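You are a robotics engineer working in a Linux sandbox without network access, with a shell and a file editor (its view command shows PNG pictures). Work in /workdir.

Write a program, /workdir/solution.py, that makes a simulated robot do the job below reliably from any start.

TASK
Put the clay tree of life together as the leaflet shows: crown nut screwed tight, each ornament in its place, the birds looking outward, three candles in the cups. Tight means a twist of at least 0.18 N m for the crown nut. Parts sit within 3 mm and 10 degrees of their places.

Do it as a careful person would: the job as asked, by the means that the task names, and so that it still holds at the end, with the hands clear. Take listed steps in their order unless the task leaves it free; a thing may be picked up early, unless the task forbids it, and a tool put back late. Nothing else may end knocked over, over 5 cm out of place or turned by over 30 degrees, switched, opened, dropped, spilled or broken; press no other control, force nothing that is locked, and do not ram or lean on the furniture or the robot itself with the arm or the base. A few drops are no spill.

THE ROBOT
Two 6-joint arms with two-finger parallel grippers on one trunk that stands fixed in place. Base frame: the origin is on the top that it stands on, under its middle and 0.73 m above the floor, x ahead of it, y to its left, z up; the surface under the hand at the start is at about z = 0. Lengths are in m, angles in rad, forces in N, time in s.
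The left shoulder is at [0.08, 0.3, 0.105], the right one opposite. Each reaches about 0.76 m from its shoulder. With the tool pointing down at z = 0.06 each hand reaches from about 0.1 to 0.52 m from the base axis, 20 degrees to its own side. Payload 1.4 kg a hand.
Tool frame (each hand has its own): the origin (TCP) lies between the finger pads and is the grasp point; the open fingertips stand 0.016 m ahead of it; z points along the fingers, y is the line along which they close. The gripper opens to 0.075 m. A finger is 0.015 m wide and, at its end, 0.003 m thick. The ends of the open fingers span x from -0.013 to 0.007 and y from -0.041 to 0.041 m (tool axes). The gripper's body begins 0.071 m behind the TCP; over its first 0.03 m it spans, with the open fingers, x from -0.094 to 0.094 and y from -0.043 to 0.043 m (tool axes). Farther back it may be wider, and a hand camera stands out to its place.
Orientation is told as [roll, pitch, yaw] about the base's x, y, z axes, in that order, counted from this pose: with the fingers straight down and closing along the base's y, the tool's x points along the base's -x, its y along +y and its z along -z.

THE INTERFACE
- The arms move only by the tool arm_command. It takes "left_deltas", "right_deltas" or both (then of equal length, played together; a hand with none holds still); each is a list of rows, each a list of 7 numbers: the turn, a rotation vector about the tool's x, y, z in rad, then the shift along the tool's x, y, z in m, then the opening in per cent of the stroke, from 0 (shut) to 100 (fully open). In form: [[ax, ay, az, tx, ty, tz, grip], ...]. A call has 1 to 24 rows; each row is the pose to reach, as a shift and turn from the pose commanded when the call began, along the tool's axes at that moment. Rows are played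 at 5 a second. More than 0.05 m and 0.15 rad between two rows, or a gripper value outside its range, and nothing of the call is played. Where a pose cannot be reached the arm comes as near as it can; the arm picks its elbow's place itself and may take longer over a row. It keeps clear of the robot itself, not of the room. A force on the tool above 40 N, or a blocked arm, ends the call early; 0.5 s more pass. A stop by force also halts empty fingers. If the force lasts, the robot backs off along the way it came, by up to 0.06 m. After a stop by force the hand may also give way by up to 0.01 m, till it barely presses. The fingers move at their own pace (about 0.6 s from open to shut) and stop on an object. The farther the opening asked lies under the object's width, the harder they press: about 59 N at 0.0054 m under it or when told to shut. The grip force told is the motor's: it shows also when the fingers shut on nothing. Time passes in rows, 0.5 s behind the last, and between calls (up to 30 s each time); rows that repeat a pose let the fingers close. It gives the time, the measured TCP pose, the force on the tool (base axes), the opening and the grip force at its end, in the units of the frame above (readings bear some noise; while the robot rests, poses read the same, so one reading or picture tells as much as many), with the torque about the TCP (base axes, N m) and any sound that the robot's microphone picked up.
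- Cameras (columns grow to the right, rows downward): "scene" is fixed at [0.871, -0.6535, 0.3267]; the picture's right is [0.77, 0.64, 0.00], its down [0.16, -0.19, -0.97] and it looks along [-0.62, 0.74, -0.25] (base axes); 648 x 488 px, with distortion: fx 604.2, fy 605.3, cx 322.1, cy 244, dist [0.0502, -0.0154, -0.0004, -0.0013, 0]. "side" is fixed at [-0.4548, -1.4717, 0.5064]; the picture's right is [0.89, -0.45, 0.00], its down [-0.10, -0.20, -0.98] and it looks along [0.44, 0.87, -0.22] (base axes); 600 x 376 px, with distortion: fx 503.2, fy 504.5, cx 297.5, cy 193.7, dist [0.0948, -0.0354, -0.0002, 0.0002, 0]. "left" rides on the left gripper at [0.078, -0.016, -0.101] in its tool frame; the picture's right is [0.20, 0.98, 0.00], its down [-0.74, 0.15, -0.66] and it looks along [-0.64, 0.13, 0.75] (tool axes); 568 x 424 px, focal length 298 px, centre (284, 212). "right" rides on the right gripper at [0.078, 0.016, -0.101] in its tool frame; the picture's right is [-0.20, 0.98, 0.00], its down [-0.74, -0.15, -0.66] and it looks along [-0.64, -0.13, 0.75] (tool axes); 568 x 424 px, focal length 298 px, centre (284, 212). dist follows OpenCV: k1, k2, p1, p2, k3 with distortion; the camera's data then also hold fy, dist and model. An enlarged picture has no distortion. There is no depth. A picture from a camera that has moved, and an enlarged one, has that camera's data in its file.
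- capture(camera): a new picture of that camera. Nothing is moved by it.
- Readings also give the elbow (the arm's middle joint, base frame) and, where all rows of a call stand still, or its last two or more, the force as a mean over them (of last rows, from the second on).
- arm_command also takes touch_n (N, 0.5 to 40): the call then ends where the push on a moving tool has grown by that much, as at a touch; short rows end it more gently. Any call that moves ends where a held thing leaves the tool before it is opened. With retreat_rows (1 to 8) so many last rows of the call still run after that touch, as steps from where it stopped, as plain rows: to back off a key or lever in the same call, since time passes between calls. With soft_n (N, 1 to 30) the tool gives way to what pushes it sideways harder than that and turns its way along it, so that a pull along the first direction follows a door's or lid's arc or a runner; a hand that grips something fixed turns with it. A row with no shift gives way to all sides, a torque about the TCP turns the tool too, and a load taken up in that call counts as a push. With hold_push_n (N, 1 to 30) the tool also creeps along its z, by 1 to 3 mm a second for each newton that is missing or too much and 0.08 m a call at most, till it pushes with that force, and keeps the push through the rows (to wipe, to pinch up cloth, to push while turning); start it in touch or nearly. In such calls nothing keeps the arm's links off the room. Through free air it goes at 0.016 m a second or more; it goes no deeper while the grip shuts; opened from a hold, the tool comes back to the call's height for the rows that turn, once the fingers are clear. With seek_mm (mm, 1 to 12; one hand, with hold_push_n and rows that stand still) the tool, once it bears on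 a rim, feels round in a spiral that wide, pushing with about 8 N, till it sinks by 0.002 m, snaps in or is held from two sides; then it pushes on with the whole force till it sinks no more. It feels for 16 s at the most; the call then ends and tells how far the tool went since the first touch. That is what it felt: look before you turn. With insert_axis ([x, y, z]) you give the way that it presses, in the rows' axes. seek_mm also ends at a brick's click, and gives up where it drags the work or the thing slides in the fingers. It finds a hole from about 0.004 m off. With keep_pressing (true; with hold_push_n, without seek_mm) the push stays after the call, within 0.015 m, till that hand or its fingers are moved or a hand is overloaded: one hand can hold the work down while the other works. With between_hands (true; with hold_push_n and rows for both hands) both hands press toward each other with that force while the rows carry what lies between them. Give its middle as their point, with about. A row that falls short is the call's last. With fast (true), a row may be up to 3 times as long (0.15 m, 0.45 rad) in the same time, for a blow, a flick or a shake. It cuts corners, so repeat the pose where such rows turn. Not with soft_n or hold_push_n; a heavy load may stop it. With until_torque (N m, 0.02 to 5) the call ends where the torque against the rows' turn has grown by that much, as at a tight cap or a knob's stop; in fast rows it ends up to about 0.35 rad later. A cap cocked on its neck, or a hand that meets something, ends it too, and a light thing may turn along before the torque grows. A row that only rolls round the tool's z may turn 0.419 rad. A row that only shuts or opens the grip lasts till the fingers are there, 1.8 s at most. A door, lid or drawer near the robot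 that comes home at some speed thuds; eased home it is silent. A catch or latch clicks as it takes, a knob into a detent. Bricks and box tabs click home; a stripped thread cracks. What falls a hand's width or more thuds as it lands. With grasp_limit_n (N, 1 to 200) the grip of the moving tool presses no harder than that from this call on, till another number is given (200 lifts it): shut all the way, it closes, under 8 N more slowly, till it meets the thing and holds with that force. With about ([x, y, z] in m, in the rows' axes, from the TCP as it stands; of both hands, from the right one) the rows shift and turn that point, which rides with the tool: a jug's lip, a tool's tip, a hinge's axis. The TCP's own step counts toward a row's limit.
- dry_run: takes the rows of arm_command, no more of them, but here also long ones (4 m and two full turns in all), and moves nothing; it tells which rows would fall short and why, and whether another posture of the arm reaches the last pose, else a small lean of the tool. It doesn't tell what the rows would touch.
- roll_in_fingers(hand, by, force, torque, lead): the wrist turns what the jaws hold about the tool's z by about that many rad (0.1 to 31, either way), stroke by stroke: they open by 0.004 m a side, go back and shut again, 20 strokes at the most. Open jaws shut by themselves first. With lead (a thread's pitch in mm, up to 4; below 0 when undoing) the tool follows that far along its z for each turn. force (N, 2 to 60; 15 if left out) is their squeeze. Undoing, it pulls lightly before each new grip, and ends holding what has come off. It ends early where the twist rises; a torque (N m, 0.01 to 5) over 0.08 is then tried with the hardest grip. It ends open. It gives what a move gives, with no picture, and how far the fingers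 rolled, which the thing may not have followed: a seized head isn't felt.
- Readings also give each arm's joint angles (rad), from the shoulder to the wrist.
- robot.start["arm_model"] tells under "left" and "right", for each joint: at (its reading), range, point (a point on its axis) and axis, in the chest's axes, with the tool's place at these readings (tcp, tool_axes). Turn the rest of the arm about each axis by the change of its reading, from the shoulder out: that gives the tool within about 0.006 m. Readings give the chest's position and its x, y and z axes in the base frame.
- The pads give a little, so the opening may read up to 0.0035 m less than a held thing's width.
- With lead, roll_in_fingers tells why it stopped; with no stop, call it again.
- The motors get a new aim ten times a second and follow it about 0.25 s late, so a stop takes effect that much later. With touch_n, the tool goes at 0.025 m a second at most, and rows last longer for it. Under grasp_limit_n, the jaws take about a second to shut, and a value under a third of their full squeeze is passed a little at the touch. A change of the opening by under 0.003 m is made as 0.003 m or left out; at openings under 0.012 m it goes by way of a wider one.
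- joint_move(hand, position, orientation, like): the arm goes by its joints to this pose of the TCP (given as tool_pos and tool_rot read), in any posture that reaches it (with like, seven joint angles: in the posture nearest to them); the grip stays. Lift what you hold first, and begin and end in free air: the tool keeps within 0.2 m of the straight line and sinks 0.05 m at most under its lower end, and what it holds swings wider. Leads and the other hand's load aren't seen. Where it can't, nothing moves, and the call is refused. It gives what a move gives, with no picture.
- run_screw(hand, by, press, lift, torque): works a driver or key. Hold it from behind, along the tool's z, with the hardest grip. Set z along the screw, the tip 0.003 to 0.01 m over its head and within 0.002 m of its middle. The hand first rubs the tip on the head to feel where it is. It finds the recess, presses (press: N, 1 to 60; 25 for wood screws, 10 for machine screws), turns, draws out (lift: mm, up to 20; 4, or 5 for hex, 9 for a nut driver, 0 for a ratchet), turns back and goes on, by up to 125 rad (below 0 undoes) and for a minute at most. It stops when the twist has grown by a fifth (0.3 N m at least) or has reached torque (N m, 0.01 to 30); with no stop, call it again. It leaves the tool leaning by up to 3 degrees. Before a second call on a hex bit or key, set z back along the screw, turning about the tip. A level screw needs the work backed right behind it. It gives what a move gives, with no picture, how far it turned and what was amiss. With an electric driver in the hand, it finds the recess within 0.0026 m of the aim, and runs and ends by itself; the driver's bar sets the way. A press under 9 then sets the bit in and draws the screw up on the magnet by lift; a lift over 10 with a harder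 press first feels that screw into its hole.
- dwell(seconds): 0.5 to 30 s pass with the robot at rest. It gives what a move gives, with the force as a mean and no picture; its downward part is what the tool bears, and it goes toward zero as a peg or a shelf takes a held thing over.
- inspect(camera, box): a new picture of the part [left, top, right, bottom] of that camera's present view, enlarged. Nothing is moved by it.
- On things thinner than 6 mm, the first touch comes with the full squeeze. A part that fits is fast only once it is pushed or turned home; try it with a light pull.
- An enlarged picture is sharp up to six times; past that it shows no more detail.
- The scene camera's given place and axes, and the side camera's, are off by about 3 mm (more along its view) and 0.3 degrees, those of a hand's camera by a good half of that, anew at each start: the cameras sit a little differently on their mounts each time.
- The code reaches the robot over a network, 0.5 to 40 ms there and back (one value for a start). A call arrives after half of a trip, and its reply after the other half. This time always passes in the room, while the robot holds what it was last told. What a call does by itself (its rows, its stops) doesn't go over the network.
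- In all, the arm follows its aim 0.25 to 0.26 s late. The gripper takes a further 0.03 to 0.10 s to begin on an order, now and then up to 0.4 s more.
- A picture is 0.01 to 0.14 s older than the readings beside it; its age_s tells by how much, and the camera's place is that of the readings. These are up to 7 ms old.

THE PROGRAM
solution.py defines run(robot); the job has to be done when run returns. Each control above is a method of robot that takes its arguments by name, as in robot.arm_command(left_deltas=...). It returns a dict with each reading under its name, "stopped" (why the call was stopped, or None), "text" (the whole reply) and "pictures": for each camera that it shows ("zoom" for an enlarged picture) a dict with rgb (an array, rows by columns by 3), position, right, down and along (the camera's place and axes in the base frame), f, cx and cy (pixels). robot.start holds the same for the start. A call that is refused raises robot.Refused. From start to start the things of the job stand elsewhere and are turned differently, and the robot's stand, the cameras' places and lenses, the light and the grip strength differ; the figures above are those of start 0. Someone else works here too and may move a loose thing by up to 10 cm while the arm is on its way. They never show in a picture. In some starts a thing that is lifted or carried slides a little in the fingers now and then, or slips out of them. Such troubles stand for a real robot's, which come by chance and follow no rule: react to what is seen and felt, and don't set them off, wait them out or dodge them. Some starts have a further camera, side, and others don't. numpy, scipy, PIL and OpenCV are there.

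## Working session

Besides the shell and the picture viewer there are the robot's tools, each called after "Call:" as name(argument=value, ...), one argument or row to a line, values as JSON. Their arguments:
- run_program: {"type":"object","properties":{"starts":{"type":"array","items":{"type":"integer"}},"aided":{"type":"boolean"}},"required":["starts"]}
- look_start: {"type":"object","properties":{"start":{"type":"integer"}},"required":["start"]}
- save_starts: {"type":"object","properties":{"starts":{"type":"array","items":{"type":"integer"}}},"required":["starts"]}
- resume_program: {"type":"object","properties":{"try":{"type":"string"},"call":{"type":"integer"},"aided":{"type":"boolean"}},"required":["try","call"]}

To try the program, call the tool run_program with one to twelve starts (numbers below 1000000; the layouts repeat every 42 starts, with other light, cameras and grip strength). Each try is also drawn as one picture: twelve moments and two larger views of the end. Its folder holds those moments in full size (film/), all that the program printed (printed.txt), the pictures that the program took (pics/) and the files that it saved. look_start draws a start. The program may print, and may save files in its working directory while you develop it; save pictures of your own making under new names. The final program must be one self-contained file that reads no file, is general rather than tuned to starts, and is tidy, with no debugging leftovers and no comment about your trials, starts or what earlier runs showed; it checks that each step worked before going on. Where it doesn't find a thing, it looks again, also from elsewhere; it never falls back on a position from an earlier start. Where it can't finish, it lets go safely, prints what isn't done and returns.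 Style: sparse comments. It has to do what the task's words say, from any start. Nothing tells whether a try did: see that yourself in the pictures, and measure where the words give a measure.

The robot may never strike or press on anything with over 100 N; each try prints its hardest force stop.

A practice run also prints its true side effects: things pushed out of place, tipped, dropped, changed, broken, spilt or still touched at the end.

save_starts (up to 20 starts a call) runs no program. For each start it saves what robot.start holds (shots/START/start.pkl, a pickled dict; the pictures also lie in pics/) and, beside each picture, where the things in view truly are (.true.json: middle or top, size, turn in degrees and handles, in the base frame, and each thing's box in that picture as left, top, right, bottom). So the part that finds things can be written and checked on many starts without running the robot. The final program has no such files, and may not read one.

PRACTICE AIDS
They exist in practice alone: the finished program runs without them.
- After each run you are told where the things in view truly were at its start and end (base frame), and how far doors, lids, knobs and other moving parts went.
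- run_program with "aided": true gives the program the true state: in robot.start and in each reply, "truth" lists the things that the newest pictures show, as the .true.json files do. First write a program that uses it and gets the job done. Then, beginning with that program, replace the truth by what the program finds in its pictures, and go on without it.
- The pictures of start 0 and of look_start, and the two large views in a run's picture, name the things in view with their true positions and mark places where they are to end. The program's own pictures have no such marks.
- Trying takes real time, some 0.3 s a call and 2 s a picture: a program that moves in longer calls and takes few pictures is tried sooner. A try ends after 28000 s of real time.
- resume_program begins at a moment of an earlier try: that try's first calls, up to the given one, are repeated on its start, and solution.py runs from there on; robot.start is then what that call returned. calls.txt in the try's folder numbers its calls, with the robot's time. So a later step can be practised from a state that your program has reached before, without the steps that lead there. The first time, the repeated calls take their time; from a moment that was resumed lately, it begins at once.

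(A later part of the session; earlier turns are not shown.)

```bash
cd /workdir && ls && wc -l src/*.py && ls runs | tail -5 && ls tools
```

```text
pics
runs
shots
solution.py
src
start0
tmp
tools
   184 src/a_geom.py
   162 src/b_shapes.py
   381 src/c_vision.py
   202 src/d_world.py
   201 src/e_arm.py
   115 src/f_plan.py
   365 src/g_eyes.py
   347 src/h_hands.py
   313 src/i_job.py
  2270 total
022_start38
022_start9
023_start21
023_start24
023_start33
build.py
dev.py
ed.py
fake.py
grid.py
harness.py
kin.py
lay.py
mont.py
offline.py
quiet.txt
runs.py
show.py
world.py
```

```bash
cd /workdir && cat src/a_geom.py src/b_shapes.py
```

```text
import copy
import itertools
from collections import Counter, namedtuple
from contextlib import contextmanager, suppress

import cv2
import numpy as np
from numpy.linalg import inv
from scipy.linalg import block_diag
from scipy.ndimage import distance_transform_edt
from scipy.optimize import least_squares
from scipy.sparse.csgraph import dijkstra
from scipy.spatial import ConvexHull
from scipy.spatial.distance import cdist
from scipy.spatial.transform import Rotation

MM = 1e-3
DEG = np.pi / 180
EX, EY, EZ = np.eye(3)
CORNERS = np.array(list(itertools.product((-1, 1), repeat=3)))
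DOWN = np.diag([-1.0, 1.0, -1.0])
HANDS = ("left", "right")


# ---------------------------------------------------------------- geometry

def unit(v):
    v = np.asarray(v, float)
    return v / np.maximum(np.linalg.norm(v, axis=-1, keepdims=True), 1e-12)


def norm(v):
    return float(np.linalg.norm(v))


def wrap(a):
    return (a + np.pi) % (2 * np.pi) - np.pi


def turn(v):
    return cv2.Rodrigues(np.asarray(v, float))[0]


def turn_of(R):
    return Rotation.from_matrix(R).as_rotvec()


def spin(axis, a):
    """Rotation matrices about a coordinate axis; a may be an array."""
    a = np.asarray(a, float)
    R = np.zeros(a.shape + (3, 3))
    i, j = (axis + 1) % 3, (axis + 2) % 3
    R[..., axis, axis] = 1
    R[..., i, i] = R[..., j, j] = np.cos(a)
    R[..., j, i] = np.sin(a)
    R[..., i, j] = -np.sin(a)
    return R


def pose(R=None, p=None):
    R = np.eye(3) if R is None else np.asarray(R)
    T = np.zeros(R.shape[:-2] + (4, 4))
    T[..., :3, :3] = R
    T[..., 3, 3] = 1
    if p is not None:
        T[..., :3, 3] = p
    return T


def apply(T, X):
    return np.asarray(X) @ np.swapaxes(T[..., :3, :3], -1, -2) + (T[..., None, :3, 3] if T.ndim > 2 else T[:3, 3])


def shifted(T, d):
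    T = T.copy()
    T[..., :3, 3] += d
    return T


def nudged(T, x, about=None):
    """T turned by x[:3] about a point (its own origin if none), then shifted by x[3:]."""
    c = T[:3, 3] if about is None else about
    R = turn(x[:3])
    return pose(R, c - R @ c + x[3:]) @ T


def gap(A, B):
    """The nudge that takes A to B."""
    return np.r_[turn_of(B[:3, :3] @ A[:3, :3].T), B[:3, 3] - A[:3, 3]]


def swing(a, b):
    """The least rotation that takes direction a to direction b."""
    axis = np.cross(a, b)
    if norm(axis) < 1e-9:
        axis = np.cross(a, EX if abs(a[0]) < 0.9 else EY)
    return turn(unit(axis) * np.arccos(np.clip(unit(a) @ unit(b), -1, 1)))


def angle(a, b):
    return float(np.arccos(np.clip(unit(a) @ unit(b), -1, 1)))


def heading(T):
    return np.arctan2(T[..., 1, 0], T[..., 0, 0])


def swivelled(T, a, about=None):
    """T turned about an upright axis."""
    return nudged(T, np.r_[0, 0, a, 0, 0, 0], about)


def levelled(T, middle):
    """The upright pose on the table that has T's heading and its middle over the same spot."""
    return pose(spin(2, heading(T)), apply(T, middle) * [1, 1, 0])


# ---------------------------------------------------------------- arm kinematics
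# Joints are counted alike for both arms: yaw, shoulder, elbow, wrist pitch, wrist side tilt, roll.

SIDE = {"left": 1.0, "right": -1.0}
BASE = {"left": np.array([0.06, 0.3, 0.0]), "right": np.array([0.06, -0.3, 0.0])}
SHOULDER = np.array([0.02, 0.0, 0.105])
UPPER_ARM, FOREARM, WRIST_DROP = 0.264, np.array([0.245, 0.0, 0.06]), 0.074
WRIST_TO_TCP = np.array([0.044, 0.0, 0.1663])
JOINT_LOW = np.array([-2.58, -1.536, 0.035, -1.536, -1.536, -2.059])
JOINT_HIGH = np.array([2.58, 2.059, 3.054, 1.536, 1.536, 2.059])


def joints_from_reading(hand, read):
    s = SIDE[hand]
    return np.array([-s * read[0], read[1], read[3], read[4], s * (read[5] - np.pi / 2), s * read[6]])


def joints_to_reading(hand, q):
    s = SIDE[hand]
    return [float(v) for v in (-s * q[0], q[1], 0.0, q[2], q[3], s * q[4] + np.pi / 2, s * q[5])]


def chain(hand, q):
    """Tool pose, a point on each joint's axis, and the axes; q may hold many postures."""
    q = np.asarray(q, float)
    yaw = spin(2, q[..., 0])
    shoulder = BASE[hand] + yaw @ SHOULDER
    elbow = shoulder + yaw @ spin(1, q[..., 1]) @ (UPPER_ARM * EZ)
    knuckle = elbow + yaw @ spin(1, q[..., 1] + q[..., 2] - np.pi / 2) @ FOREARM
    pitch = yaw @ spin(1, q[..., 1] + q[..., 2] + q[..., 3] - np.pi)
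    wrist = knuckle - WRIST_DROP * pitch[..., 2]
    side = pitch @ spin(0, q[..., 4])
    R = side @ spin(2, q[..., 5]) @ DOWN
    points = np.stack([BASE[hand] + 0 * wrist, shoulder, elbow, knuckle, wrist, wrist], -2)
    axes = np.stack([yaw[..., 2], yaw[..., 1], yaw[..., 1], yaw[..., 1], pitch[..., 0], side[..., 2]], -2)
    return pose(R, wrist + R @ WRIST_TO_TCP), points, axes


def forward(hand, q):
    return chain(hand, q)[0]


def jacobian(hand, q):
    T, points, axes = chain(hand, q)
    return np.vstack([axes.T, np.cross(axes, T[:3, 3] - points).T])


def inverse(hand, T):
    """Joints for tool poses, and how far (rad) they stay inside the joints' ranges; below 0 is out of reach."""
    R = T[..., :3, :3]
    w = T[..., :3, 3] - R @ WRIST_TO_TCP - BASE[hand]
    yaw = np.arctan2(w[..., 1], w[..., 0])
    M = spin(2, -yaw) @ R @ DOWN
    side = np.arcsin(np.clip(-M[..., 1, 2], -1, 1))
    pitch = np.arctan2(M[..., 0, 2], M[..., 2, 2])
    roll = np.arctan2(M[..., 1, 0], M[..., 1, 1])
    r = np.hypot(w[..., 0], w[..., 1]) + WRIST_DROP * np.sin(pitch) - SHOULDER[0]
    z = w[..., 2] + WRIST_DROP * np.cos(pitch) - SHOULDER[2]
    fore = norm(FOREARM)
    c = (r * r + z * z - UPPER_ARM ** 2 - fore ** 2) / (2 * UPPER_ARM * fore)
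    bend = np.arccos(np.clip(c, -1, 1))
    shoulder = np.arctan2(r, z) - np.arctan2(fore * np.sin(bend), UPPER_ARM + fore * np.cos(bend))
    elbow = bend + np.arctan2(FOREARM[2], FOREARM[0])
    q = np.stack([yaw, shoulder, elbow, wrap(pitch + np.pi - shoulder - elbow), side, roll], -1)
    room = np.minimum(q - JOINT_LOW, JOINT_HIGH - q).min(-1)
    room = np.minimum(room, np.where(c < 1, bend - 0.35, -c))
    return q, np.minimum(room, 5 * (np.hypot(w[..., 0], w[..., 1]) - 0.07))


# ---------------------------------------------------------------- shapes
# A shape is a list of convex pieces of one colour each. Sizes are in mm; z runs up from a part's lowest point.

BLUE, PINK, GREEN, RED, ORANGE, YELLOW, TEAL, PURPLE, WOOD, GREY, DARK, METAL = range(12)


class Piece:
    def __init__(self, colour, points):
        hull = ConvexHull(np.asarray(points, float) * MM)
        self.colour = colour
        self.points = hull.points[hull.vertices]
        self.planes = np.unique(hull.equations.round(7), axis=0)


def lathe(colour, profile, x=0.0, y=0.0, sides=32):
    a = np.arange(sides) * 2 * np.pi / sides
    return Piece(colour, [(x + r * np.cos(t), y + r * np.sin(t), z) for r, z in profile for t in a])


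def slab(colour, outline, y0, y1):
    return Piece(colour, [(x, y, z) for x, z in outline for y in (y0, y1)])


def block(colour, xs, ys, zs):
    return Piece(colour, list(itertools.product(xs, ys, zs)))


def rod(colour, a, b, r, end=None, sides=16):
    """A round bar between two points of the xz plane, of radius r, or from r to end."""
    a, b = np.array([a[0], 0, a[1]], float), np.array([b[0], 0, b[1]], float)
    t = np.arange(sides)[:, None] * 2 * np.pi / sides
    ring = np.cos(t) * EY + np.sin(t) * np.cross(EY, unit(b - a))
    return Piece(colour, np.vstack([a + r * ring, b + (r if end is None else end) * ring]))


def bevelled(colour, outline, half, bevel):
    outline = np.array(outline, float)
    inner = outline - bevel * unit(outline - outline.mean(0))
    layers = ((outline, half - bevel), (0.7 * outline + 0.3 * inner, half - 0.3 * bevel), (inner, half))
    return Piece(colour, [(x, s * y, z) for ring, y in layers for x, z in ring for s in (-1, 1)])


def lobes(colour, count, profile, width):
    """Ribs round the z axis; the profile gives their crests."""
    top = max(r for r, _ in profile)
    t = np.radians([-80, -50, -25, 0, 25, 50, 80])
    lobe = [((top - width + width * np.cos(a)) * r / top, width * np.sin(a) * r / top, z) for r, z in profile for a in t]
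    lobe = np.array(lobe + [(0, 0, profile[0][1]), (0, 0, profile[-1][1])])
    return [Piece(colour, lobe @ spin(2, 2 * np.pi * k / count).T) for k in range(count)]


def disc(x, z, r, sides=12):
    return [(x + r * np.cos(a), z + r * np.sin(a)) for a in np.arange(sides) * 2 * np.pi / sides]


def leaf(x, z, slope, length, width):
    along, across = np.array([np.cos(slope), np.sin(slope)]), np.array([-np.sin(slope), np.cos(slope)])
    rim = ((-1, 0), (-0.25, 0.95), (0.15, 0.95), (1, 0), (0.15, -0.95), (-0.25, -0.95))
    return [(x, z) + along * length * s + across * width * t for s, t in rim]


def pin():
    return lathe(METAL, [(1.7, 0), (2.4, 0.9), (2.4, 15)], sides=16)


def socket(x, y, top):
    return lathe(GREEN, [(7.35, top - 19.5), (7.35, top)], x, y)


def foot():
    return [lathe(BLUE, [(73.1, 0), (74, 13), (72.7, 15.3), (40.1, 18.3)], sides=64),
            lathe(PINK, [(40.1, 18.3), (22.9, 25.4)], sides=48), lathe(PINK, [(22.9, 25.4), (16, 43.2)]),
            lathe(PINK, [(16, 43.2), (17.1, 51)]), block(DARK, (-4.5, 4.5), (-2.8, 2.8), (51, 139)),
            lathe(METAL, [(3, 139), (3, 149)], sides=16),
            *(socket(x, y, 36.9) for x in (-36, 36) for y in (-41, 41))]


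def bough(path, leaves, extras):
    half = [rod(BLUE, a, b, 6.8) for a, b in zip(path, path[1:])] + extras
    half += [slab(GREEN, leaf(x, z, -26 * DEG, 10.8, 4.8), s * 5.5, s * 7.8) for x, z in leaves for s in (-1, 1)]
    hub = [lathe(BLUE, [(14.8, 0), (17.85, 5), (17.85, 21.1), (14.8, 26)]), block(METAL, (-5.4, 5.4), (-3.6, 3.6), (25, 26.05))]
    return hub + half + [Piece(p.colour, p.points * [-1, 1, 1] / MM) for p in half]


def long_bough():
    crest = [slab(GREEN, leaf(48 + 23.8 * np.sin(a), 31 + 23.8 * np.cos(a), np.pi / 2 - a, 7.9, 4.7), -1.8, 1.8)
             for a in np.radians([-35, 0, 35])]
    extras = [bevelled(BLUE, disc(48, 31, 18.1), 3.2, 2.5), slab(RED, disc(48, 31, 4.3), -4.2, 4.2), socket(90, 0, 33.8),
              lathe(YELLOW, [(7.5, 32.5), (15, 36.8)], 135), lathe(YELLOW, [(15.05, 36.8), (15.05, 53.3), (14.1, 54)], 135), *crest]
    path = [(10, 14.8), (45.5, 7.6), (116, 7.6), (131, 15.3), (135, 22), (135, 32.5)]
    return bough(path, [(42.2, 8.7), (66.1, 8), (115, 8)], extras)


def short_bough():
    return bough([(10, 14), (36.5, 8.8), (49.6, 10.5), (52, 16), (52, 22)], [(34.2, 9.6)], [socket(52, 0, 41.5)])


def pomegranate():
    return [pin(), lathe(RED, [(4.8, 15.3), (12.25, 18.7), (14, 21.6), (14, 31.65), (11.9, 35.1), (4, 40)]),
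            lathe(YELLOW, [(3.9, 40), (5.6, 44.05)], sides=12)]


def cactus():
    return [pin(), *lobes(GREEN, 12, [(8.4, 15.2), (12.5, 19.3), (12.5, 43.5), (10.55, 47.25), (4.1, 51)], 2.5),
            lathe(PINK, [(3.45, 51), (5.05, 54.2)], sides=10)]


def flower(colour):
    return [pin(), lathe(colour, [(7, 15.3), (7, 21)]),
            *lobes(colour, 8, [(13.1, 21), (15.3, 22.5), (15.3, 30.9), (14.2, 32)], 4.35),
            lathe(GREY, [(5.9, 32), (5.1, 34.1), (2.5, 35.4)], sides=16)]


def bird(colour):
    body = [(-8, 19.8), (7.3, 19), (11.8, 21.5), (14.25, 26.5), (15, 29.5), (11.6, 35.6), (4.2, 37.1), (-9.8, 34.9), (-11.9, 31.8)]
    wing = [(-9.3, 31.1), (1.8, 33.1), (5.7, 30.7), (7.1, 28.6), (6.4, 25.9), (2.4, 23), (-0.9, 23.3)]
    return [pin(), lathe(colour, [(7, 15), (7, 20)]), bevelled(colour, body, 7, 3),
            bevelled(colour, [(-9.8, 26.4), (-7.2, 34.1), (-19.25, 45.9), (-24.55, 39)], 4.2, 1),
            lathe(colour, [(5.5, 34.7), (6.95, 36.6), (6.95, 43.15), (5.5, 45.4), (1.5, 47.4)], 10, sides=20),
            rod(ORANGE, (16, 41), (24.1, 41), 2.85, 0.3, sides=10), slab(GREY, wing, -7.2, 7.2)]


def candle():
    return [lathe(PURPLE, [(8.5, 0), (9, 0.5), (9, 61.8), (2.8, 68)])]


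def bead():
    return [lathe(ORANGE, [(14, 0), (17.5, 8), (17.5, 28), (14, 36)])]


def nut():
    return [lathe(PINK, [(12, 0), (12, 12.5)]), lathe(YELLOW, [(11, 12.5), (15, 16.8)]),
            lathe(YELLOW, [(15.05, 16.8), (15.05, 33.3), (14.1, 34)])]


def finger(side):
    """A little oversize, in the tool's frame, with the inner face at y = 0."""
    cuts = [(17.5, -7, 7.5, 3.7), (-16, -32, 9.5, 8), (-32, -47, 11, 13.5), (-50, -90, 13.5, 24), (-62, -96, 15, 30)]
    return [Piece(DARK, [(x, side * y, z) for z, x0, x1, thick in pair for x in (x0, x1) for y in (0, thick)])
            for pair in zip(cuts, cuts[1:])]


def palm():
    return [block(DARK, (-97, 5), (-52, 52), (-85, -61))]


def leaflet():
    return [slab(GREY, [(0, 0), (205, 0), (152, 260), (148, 260)], -211, 211)]


def rack(x, y):
    return [block(WOOD, (-x, x), (-y, y), (0, 20))]


def arm_mount():
    return [block(DARK, (-37, 37), (-100, 100), (0, 8)), lathe(DARK, [(45, 0), (45, 70), (55, 80), (55, 145)], sides=12)]


def pole():
    return [lathe(DARK, [(57, 0), (57, 105)], sides=12), lathe(DARK, [(32, 105), (32, 600)], sides=12)]
```

```bash
cd /workdir && cat src/c_vision.py
```

```text
# ---------------------------------------------------------------- pictures

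# Typical (red - green, green - blue) of each colour, as shares of the brightest channel.
TINTS = {BLUE: [(-0.1, -0.5), (-0.06, -0.28), (0.1, -0.25)], PINK: [(0.72, -0.28), (0.42, -0.2), (0.75, -0.13)],
         GREEN: [(-0.5, 0.52), (-0.28, 0.3), (-0.22, 0.52)], RED: [(0.73, 0.04), (0.48, 0.03), (0.73, 0.09)],
         ORANGE: [(0.62, 0.25), (0.5, 0.24)], YELLOW: [(0.05, 0.65), (0.02, 0.5), (0.2, 0.52), (0.35, 0.48), (0.48, 0.42)],
         TEAL: [(-0.58, -0.03), (-0.33, 0.0)], PURPLE: [(0.37, -0.54), (0.36, -0.38)],
         WOOD: [(0.32, 0.25), (0.22, 0.29), (0.1, 0.28), (0.25, 0.17)], GREY: [(0, 0), (0.1, 0.1), (-0.12, 0.08), (0.17, 0.03)]}


def tint_table():
    """For each hue and saturation, how far it belongs to each colour."""
    grid = np.stack(np.meshgrid(*[np.linspace(-1, 1, 129)] * 2, indexing="ij"), -1)
    far = np.stack([((grid[..., None, :] - np.array(TINTS[c])) ** 2).sum(-1).min(-1) for c in sorted(TINTS)], -1)
    like = np.exp(-(far - far.min(-1, keepdims=True)) / 0.008)
    return (like / like.sum(-1, keepdims=True)).astype(np.float32)


def likeness_table():
    """How well one colour may pass for another in shade or glare; the last row is for no colour."""
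    table = np.diag(np.arange(METAL + 2) < WOOD).astype(float)
    for a, b, share in ((ORANGE, YELLOW, 0.5), (ORANGE, RED, 0.5), (PINK, RED, 0.5), (GREEN, TEAL, 0.3), (BLUE, PURPLE, 0.3)):
        table[a, b] = table[b, a] = share
    return table


TINT_TABLE, ALIKE = tint_table(), likeness_table()


def tint(rgb, wood=(255, 1.0)):
    """Indices into the tint table. Bright orange pales to the colour of wood, but stays redder than wood as bright."""
    top = rgb.max(-1) + 3
    red, yellow = ((rgb[..., k] - rgb[..., k + 1]) / top for k in (0, 1))
    pale = (top > wood[0]) & (red > wood[1] + 0.055 - 0.001 * (top - wood[0])) & (red < 0.56) & (np.abs(yellow - 0.28) < 0.14)
    return tuple((64 * np.where(pale, orange, v) + 64.5).astype(int) for v, orange in zip((red, yellow), TINTS[ORANGE][0]))


def wood_tone(rgb):
    """The usual brightness of the wood in a picture, and its redness at that brightness."""
    wood = rgb[TINT_TABLE[tint(rgb)][..., WOOD] > 0.5]
    if len(wood) < 200:
        return 255, 1.0
    level = np.sort(wood[:, 0])[len(wood) // 2]
    wood = wood[np.abs(wood[:, 0] - level) < 8]
    return max(level, 170), max(np.percentile(1 - wood[:, 1] / wood[:, 0], 80), 0.11)


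def membership(rgb, colour, wood):
    """How far pixels (floats) are of this colour, from 0 to 1."""
    a, b = tint(rgb, wood)
    share = TINT_TABLE[a, b, np.minimum(colour, GREY)]
    return np.where(colour == DARK, np.clip((95 - rgb.max(-1)) / 30, 0, 1) * TINT_TABLE[a, b, WOOD:].sum(-1), share)


class View:
    """A picture with its camera. Slack is how far (m) things may show off their true places."""
    hands = []

    def __init__(self, picture):
        self.rgb = np.asarray(picture["rgb"], np.float32)
        self.wood = wood_tone(self.rgb[::6, ::6])
        axes = np.array([picture[k] for k in ("right", "down", "along")]).T
        self.pose, self.slack = pose(Rotation.from_matrix(axes).as_matrix(), picture["position"]), 5e-5
        self.f = float(picture["f"])
        self.centre = np.array([picture["cx"], picture["cy"]], float)
        self.size = np.array(self.rgb.shape[1::-1])

    def pixels(self, X):
        """Where points of the camera's frame show."""
        return self.centre + self.f * X[..., :2] / np.maximum(X[..., 2:], 1e-3)

    def project(self, X):
        return self.pixels(apply(inv(self.pose), X))

    def rays(self, uv):
        return np.concatenate([(uv - self.centre) / self.f, np.ones(uv.shape[:-1] + (1,))], -1)

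    def direction(self, uv):
        return unit(self.rays(uv) @ self.pose[:3, :3].T)

    def scale(self, X):
        """Pixels to the metre at a point."""
        return self.f / max(apply(inv(self.pose), X)[2], 0.06)

    def holds(self, uv, border=2):
        return ((uv > border) & (uv < self.size - border)).all(-1)

    def sample(self, uv):
        at = (uv - 0.5).astype(np.float32)
        return cv2.remap(self.rgb, at[..., 0], at[..., 1], cv2.INTER_LINEAR, borderMode=cv2.BORDER_REPLICATE)


class Outline:
    """One piece as a camera sees it."""

    def __init__(self, view, piece, T):
        X = apply(T, piece.points)
        self.colour = piece.colour
        self.whole = X[:, 2].min() > 0.01
        uv = view.pixels(X)
        self.low, self.high = uv.min(0), uv.max(0)
        self.shown = X[:, 2].max() > 0.01 and (self.high > 0).all() and (self.low < view.size).all()
        if self.shown:
            order = cv2.convexHull(uv.astype(np.float32), returnPoints=False)[:, 0]
            self.corners, self.polygon = X[order], uv[order]
            normals = piece.planes[:, :3] @ T[:3, :3].T
            offset = piece.planes[:, 3] - normals @ T[:3, 3]
            nearness = -normals / np.where(offset == 0, 1e-9, offset)[:, None]
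            self.front, self.back = nearness[offset > 0].T, nearness[offset <= 0].T
            self.shown = self.front.size > 0

    def samples(self, step):
        edges = np.roll(self.polygon, -1, 0) - self.polygon
        length = np.linalg.norm(edges, axis=1)
        ends = np.cumsum(length)
        at = np.arange(step / 2, ends[-1], step)
        k = np.searchsorted(ends, at)
        part = 1 - (ends[k] - at) / length[k]
        X = self.corners[k] + part[:, None] * (self.corners[(k + 1) % len(ends)] - self.corners[k])
        return X, edges[k, ::-1] * [1, -1] / length[k, None]


def outlines(view, shape, T):
    T = inv(view.pose) @ T
    return [o for o in (Outline(view, piece, T) for piece in shape) if o.shown]


def first_hit(view, shown, uv):
    """Which of the outlines each pixel shows, or -1."""
    rays = view.rays(uv)
    nearest, who = np.zeros(len(uv)), np.full(len(uv), -1)
    for k, o in enumerate(shown):
        i = np.flatnonzero(((uv >= o.low) & (uv <= o.high)).all(1))
        if len(i):
            w = (rays[i] @ o.front).min(1)
            hit = (w > nearest[i]) & (w > (rays[i] @ o.back).max(1))
            nearest[i[hit]], who[i[hit]] = w[hit], k
    return who


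def contour(view, shape, T, others, step):
    """Points of the shape's visible colour borders: place in the camera's frame, outward normal, both colours."""
    own = outlines(view, shape, T)
    parts = [(*o.samples(step), k) for k, o in enumerate(own) if o.whole]
    if not parts:
        return np.zeros((0, 3)), np.zeros((0, 2)), np.zeros(0, int), np.zeros(0, int)
    X, n = np.vstack([p[0] for p in parts]), np.vstack([p[1] for p in parts])
    owner = np.concatenate([np.full(len(p[0]), p[2]) for p in parts])
    keep = view.holds(view.pixels(X), 4)
    X, n, owner = X[keep], n[keep], owner[keep]
    uv = view.pixels(X)
    shown = own + others
    colours = np.array([o.colour for o in shown] + [-1])
    inner, outer, beyond = first_hit(view, shown, np.vstack([uv - 0.3 * n, uv + 0.7 * n, uv + 3 * n])).reshape(3, -1)
    keep = (inner == owner) & (colours[outer] != colours[owner]) & (colours[beyond] == colours[outer])
    return X[keep], n[keep], colours[owner[keep]], colours[outer[keep]]


def find_borders(view, uv, n, inside, outside, reach):
    """How far along each normal the border truly lies, and how clear it is (0 to 1)."""
    stride = max(1.0, reach / 14)
    half = int(np.ceil(reach / stride)) + 4
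    t = np.arange(-half, half + 1) * stride
    rgb = view.sample(uv[:, None] + t[:, None] * n[:, None])
    own = membership(rgb, inside[:, None], view.wood)
    known = (outside >= 0) & (outside < WOOD) & (inside >= GREY)
    own[known] = 1 - membership(rgb[known], outside[known, None], view.wood)
    sums = np.cumsum(own, 1)
    drop = (2 * sums[:, 3:-3] - sums[:, :-6] - sums[:, 6:]) / 3
    mids = t[3:-3] + stride / 2
    change = np.linalg.norm(rgb[:, 5:-1] + rgb[:, 4:-2] - rgb[:, 3:-3] - rgb[:, 2:-4], axis=2) / 2
    metal = inside == METAL
    drop[metal] = np.minimum(change[metal] / 60, 0.7) * (reach <= 6)
    k = np.argmax(drop * (1 - 0.4 * (mids / t[-1]) ** 2), 1)
    rows = np.arange(len(uv))
    at, clear = mids[k], drop[rows, k]
    if stride == 1:
        fine = np.arange(-3.5, 3.6, 0.5)
        rgb = view.sample(uv[:, None] + (at[:, None] + fine)[..., None] * n[:, None])
        slope = ((rgb[:, 2:] - rgb[:, :-2]) ** 2).sum(2) ** 0.5
        j = 1 + np.argmax((slope * np.exp(-(fine[1:-1] / 3) ** 2))[:, 1:-1], 1)
        a, b, c = slope[rows, j - 1], slope[rows, j], slope[rows, j + 1]
        at = at + fine[j + 1] + 0.5 * np.clip((c - a) / np.maximum(4 * b - 2 * a - 2 * c, 1e-6), -1, 1)
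    return at, np.clip(clear, 0, 1)


def information(turns, shifts, R=np.eye(3), lever=np.zeros(3)):
    """Weights of a belief with these spreads (rad, m) along the axes R; lever leads from its pivot to the thing's middle."""
    A = block_diag(R.T, R.T)
    A[3:, :3] = R.T @ np.cross(lever, np.eye(3)).T
    A /= np.r_[np.broadcast_to(turns, 3), np.broadcast_to(shifts, 3)][:, None]
    return A.T @ A


class Fit:
    """A shape's pose, refined until its borders lie on those of the pictures.
    Each view may also slip sideways by its slack, and show all borders a little too far out or in."""

    def __init__(self, views, kind, T, belief, others, reaches):
        self.pose, self.slips = T, np.zeros((len(views), 3))
        self.weights, self.score = belief, 0.0
        hidden = [view.hands + [o for s, P in others for o in outlines(view, s, P)] for view in views]
        prior = block_diag(belief, *(np.diag(1 / np.square([v.slack, v.slack, 1.5e-4])) for v in views))
        for reach in reaches:
            matches = [m for k, view in enumerate(views) for m in self.match(k, view, kind, hidden[k], reach)]
            if not matches:
                return
            for _ in range(4):
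                c = apply(self.pose, kind.centre)
                J, r, clear, noise, wide = (np.concatenate(v) for v in zip(*[self.errors(c, *m) for m in matches]))
                w = clear ** 2 * (clear > 0.25) / (1 + (r / wide) ** 2) ** 2 / noise ** 2
                off = np.r_[gap(T, self.pose)[:3], c - apply(T, kind.centre), self.slips.ravel()]
                spread = inv(J.T @ (J * w[:, None]) + prior)
                step = -spread @ (J.T @ (w * r) + prior @ off)
                self.pose, self.slips = nudged(self.pose, step[:6], c), self.slips + step[6:].reshape(-1, 3)
        self.weights = inv(spread[:6, :6])
        self.score = float(np.sum((clear > 0.3) * np.exp(-(r / wide) ** 2)) / (len(r) + 8))

    def match(self, k, view, kind, hidden, reach):
        scale = view.scale(apply(self.pose, kind.centre))
        X, n, inside, outside = contour(view, kind.shape, self.pose, hidden, np.clip(scale * kind.radius / 30, 2, 6))
        if len(X) < 8:
            return []
        reach = max(reach * MM * scale, 2.5)
        uv = view.pixels(X) + scale * self.slips[k, :2]
        at, clear = find_borders(view, uv, n, inside, outside, reach)
        slip = np.zeros((len(X), self.slips.size))
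        slip[:, 3 * k:3 * k + 3] = scale * np.c_[n, np.ones(len(X))]
        return [(view, apply(inv(self.pose) @ view.pose, X), n, slip, (uv * n).sum(1) + at, clear, reach)]

    def errors(self, c, view, local, n, slip, goal, clear, reach):
        P = apply(self.pose, local)
        X = apply(inv(view.pose), P)
        g = np.c_[n, -(n * X[:, :2]).sum(1) / X[:, 2]] * (view.f / X[:, 2:]) @ view.pose[:3, :3].T
        r = (view.pixels(X) * n).sum(1) + slip @ self.slips.ravel() - goal
        one = np.ones(len(r))
        return np.c_[np.cross(P - c, g), g, slip], r, clear, one * max(1.5, reach / 3), one * max(1.5, reach / 2)


# ---------------------------------------------------------------- finding things

def painted(view, items, shrink, border=0):
    """The colour that each pixel of a shrunk picture from above should have, or -1; items are shapes with poses."""
    canvas = np.full(view.size[::-1] // shrink + 2 * border, -1, np.int16)
    to_camera = inv(view.pose)
    for piece, X in sorted(((p, apply(T, p.points)) for shape, T in items for p in shape), key=lambda p: p[1][:, 2].max()):
        X = apply(to_camera, X)
        if X[:, 2].min() > 0.01:
            corners = cv2.convexHull(np.round((view.pixels(X) / shrink + border - 0.5) * 8).astype(np.int32))
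            cv2.fillConvexPoly(canvas, corners, int(piece.colour), shift=3)
    return canvas


def grown(mask, radius):
    return cv2.distanceTransform((~mask).astype(np.uint8), cv2.DIST_L2, 3) <= radius


class Patch:
    """Coloured pixels that hang together in a shrunk picture."""

    def __init__(self, view, shrink, colours, covered, mask):
        self.view, self.shrink, self.colours, self.covered, self.mask = view, shrink, colours, covered, mask
        self.pixels = (np.argwhere(mask)[:, ::-1] + 0.5) * shrink
        self.middle = self.pixels.mean(0)
        self.point = meet([view], [self.middle], 0.018)
        self.area = len(self.pixels) * (shrink / view.scale(self.point)) ** 2

    def might_be(self, kind):
        share = ALIKE[kind.colour, self.colours[self.mask]].mean()
        return share > 0.25 and 0.18 < self.area / kind.area < 3.5

    def match(self, kind, T, slip=None):
        """How well a kind in this pose covers the patch, and where its middle then shows.
        It is shifted by the slip (m) if one is given, else onto the patch."""
        canvas, middle = painted(self.view, [(kind.shape, T)], self.shrink, 40), apply(T, kind.centre)
        v, u = np.nonzero(canvas >= 0)
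        own, u, v = canvas[v, u], u - 40, v - 40
        shift = np.zeros(2) if slip is None else slip * self.view.scale(middle) / self.shrink
        for again in range(3 * (slip is None), -1, -1):
            x, y = u + round(shift[0]), v + round(shift[1])
            i = np.flatnonzero((x >= 0) & (y >= 0) & (x < self.mask.shape[1]) & (y < self.mask.shape[0]))
            inside = self.mask[y[i], x[i]].sum()
            i = i[~self.covered[y[i], x[i]] & (own[i] < WOOD)]
            if again and len(i):
                shift = self.middle / self.shrink - 0.5 - [u[i].mean(), v[i].mean()]
        score = ALIKE[own[i], self.colours[y[i], x[i]]].sum() / max(len(i) + len(self.pixels) - inside, 0.6 * len(u), 1)
        return score, self.view.project(middle) + shift * self.shrink


def find_patches(view, known, screens, shrink, scale):
    """The patches that neither known things explain nor screens cover, the largest first.
    A motley patch may be two things, so each of its main colours counts as a patch too."""
    size = view.size // shrink
    rgb = view.rgb[shrink // 2::shrink, shrink // 2::shrink][:size[1], :size[0]]
    colours = np.where(rgb.max(-1) > 28, TINT_TABLE[tint(rgb, view.wood)].argmax(-1), GREY)
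    reach, expected = scale * MM / shrink, painted(view, known, shrink)
    covered = grown(painted(view, screens, shrink) >= 0, 2 * reach)
    for colour in range(WOOD):
        covered |= grown(ALIKE[expected, colour] >= 0.5, 7 * reach) & (colours == colour)
    spare = (colours < WOOD) & ~covered
    spare &= grown(~grown(~spare, max(reach, 1)), 2 * reach + 1)
    count, labels = cv2.connectedComponents(grown(spare, 1.5 * reach).astype(np.uint8))
    found = []
    for mask in (spare & (labels == k) for k in range(1, count)):
        shares = np.bincount(colours[mask], minlength=WOOD) / max(mask.sum(), 1)
        parts = [mask & (colours == c) for c in range(WOOD) if 0.2 < shares[c] < 0.75]
        found += [Patch(view, shrink, colours, covered | mask & ~part, part) for part in [mask] + parts if part.sum() > 12]
    return sorted((p for p in found if p.area > 1e-4), key=lambda p: -p.area)


def meet(views, pixels, height):
    """The point nearest to the pixels' rays; the height only settles what they leave open."""
    A, b = 0.01 * np.outer(EZ, EZ), 0.01 * height * EZ
    for view, uv in zip(views, pixels):
        across = np.eye(3) - np.outer(view.direction(uv), view.direction(uv))
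        A, b = A + across, b + across @ view.pose[:3, 3]
    return np.linalg.solve(A + 1e-9 * np.eye(3), b)


def recognise(patches, kinds, others):
    """The kind and pose that best explain patches of one thing in one or more views, after their score."""
    views, guesses, best = [p.view for p in patches], [], (0.0, None, None)
    for kind in kinds:
        for rest in kind.attitudes:
            height = apply(rest, kind.centre)[2]
            T = shifted(rest, meet(views, [p.middle for p in patches], height) - height * EZ)
            scores, pixels = zip(*[p.match(kind, T) for p in patches])
            T = shifted(T, meet(views, pixels, height) - apply(T, kind.centre))
            guesses.append((np.mean(scores) + 0.02 * (rest[2, 2] > 0.99), kind, T))
    tried = []
    for _, kind, T in sorted(guesses, key=lambda g: -g[0]):
        if len(tried) < 4 and not any(k is kind and kind.apart(T, other) < 0.5 for k, other in tried):
            tried.append((kind, T))
            belief = information([0.1, 0.1, 0.3], [0.01, 0.01, 0.001 if len(views) == 1 else 0.01])
            fit = Fit(views, kind, T, belief, others, (12, 8, 5, 3, 2, 1) if kind.radius > 0.05 else (5, 3, 2, 1))
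            score = 0.65 * np.mean([p.match(kind, fit.pose, s[:2])[0] for p, s in zip(patches, fit.slips)]) + 0.35 * fit.score
            best = max(best, (score + 0.03 * (fit.pose[2, 2] > 0.95), kind, fit.pose), key=lambda b: b[0])
    return best


def find_disc(view):
    """Where on the table a picture shows the foot's blue ring round its pink middle, after how clearly it does."""
    spots = np.mgrid[0.04:0.64:0.008, -0.64:0.56:0.008, 0:1].reshape(3, -1).T
    shares = {colour: membership(view.rgb, np.array(colour), view.wood) for colour in (BLUE, PINK)}
    scores = 0.0
    for colour, r, z, weight in ((PINK, 30, 22, 0.3), (BLUE, 48, 18, 0.35), (BLUE, 66, 16, 0.35), (BLUE, 90, 16, -0.4)):
        uv = view.project(spots[:, None] + np.c_[disc(0, 0, r, 20), np.full(20, z)] * MM)
        at = np.clip(uv, 0, view.size - 1).astype(int)
        scores = scores + weight * (shares[colour][at[..., 1], at[..., 0]] * view.holds(uv)).mean(1)
    return scores.max(), spots[np.argmax(scores)]


def find_board(views, masks, corners, places):
    """Where a pale board with these corners stands; places are tried first, masks tell where the hand shows."""
    share = np.linspace(0.08, 0.92, 7)[:, None, None]
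    sides = np.roll(corners, -1, 0) - corners
    rim = (corners + share * sides).reshape(-1, 3)
    outward = np.tile(unit(np.roll(sides, 1, 0)), (len(share), 1))

    def scores(poses, offset):
        total, count = 0.0, 0.3
        X = apply(poses, np.vstack([rim - offset * outward, rim + offset * outward]))
        for view, mask in zip(views, masks):
            local = apply(inv(view.pose), X)
            uv = view.pixels(local)
            at = np.clip(uv, 0, view.size - 1).astype(int)
            seen = view.holds(uv) & (local[..., 2] > 0.1) & (local[..., 2] < 0.7) & ~mask[at[..., 1], at[..., 0]]
            inner, outer = np.split(view.rgb.min(-1)[at[..., 1], at[..., 0]], 2, axis=1)
            seen = np.logical_and(*np.split(seen, 2, axis=1))
            total, count = total + seen * np.clip(7 * (inner - outer) / (inner + outer + 1), -1, 1), count + seen
        return (total / count).mean(1)

    best = places[np.argmax(scores(places, 0.008))]
    for step, offset in ((0.003, 0.005), (0.001, 0.003)):
        x = np.array(list(itertools.product(range(-4, 5), repeat=3))) * step
        poses = pose(spin(2, 4 * x[:, 2]) @ best[:3, :3], best[:3, 3] + x * [1, 1, 0])
        found = scores(poses, offset)
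        best = poses[np.argmax(found)]
    return found.max(), best
```

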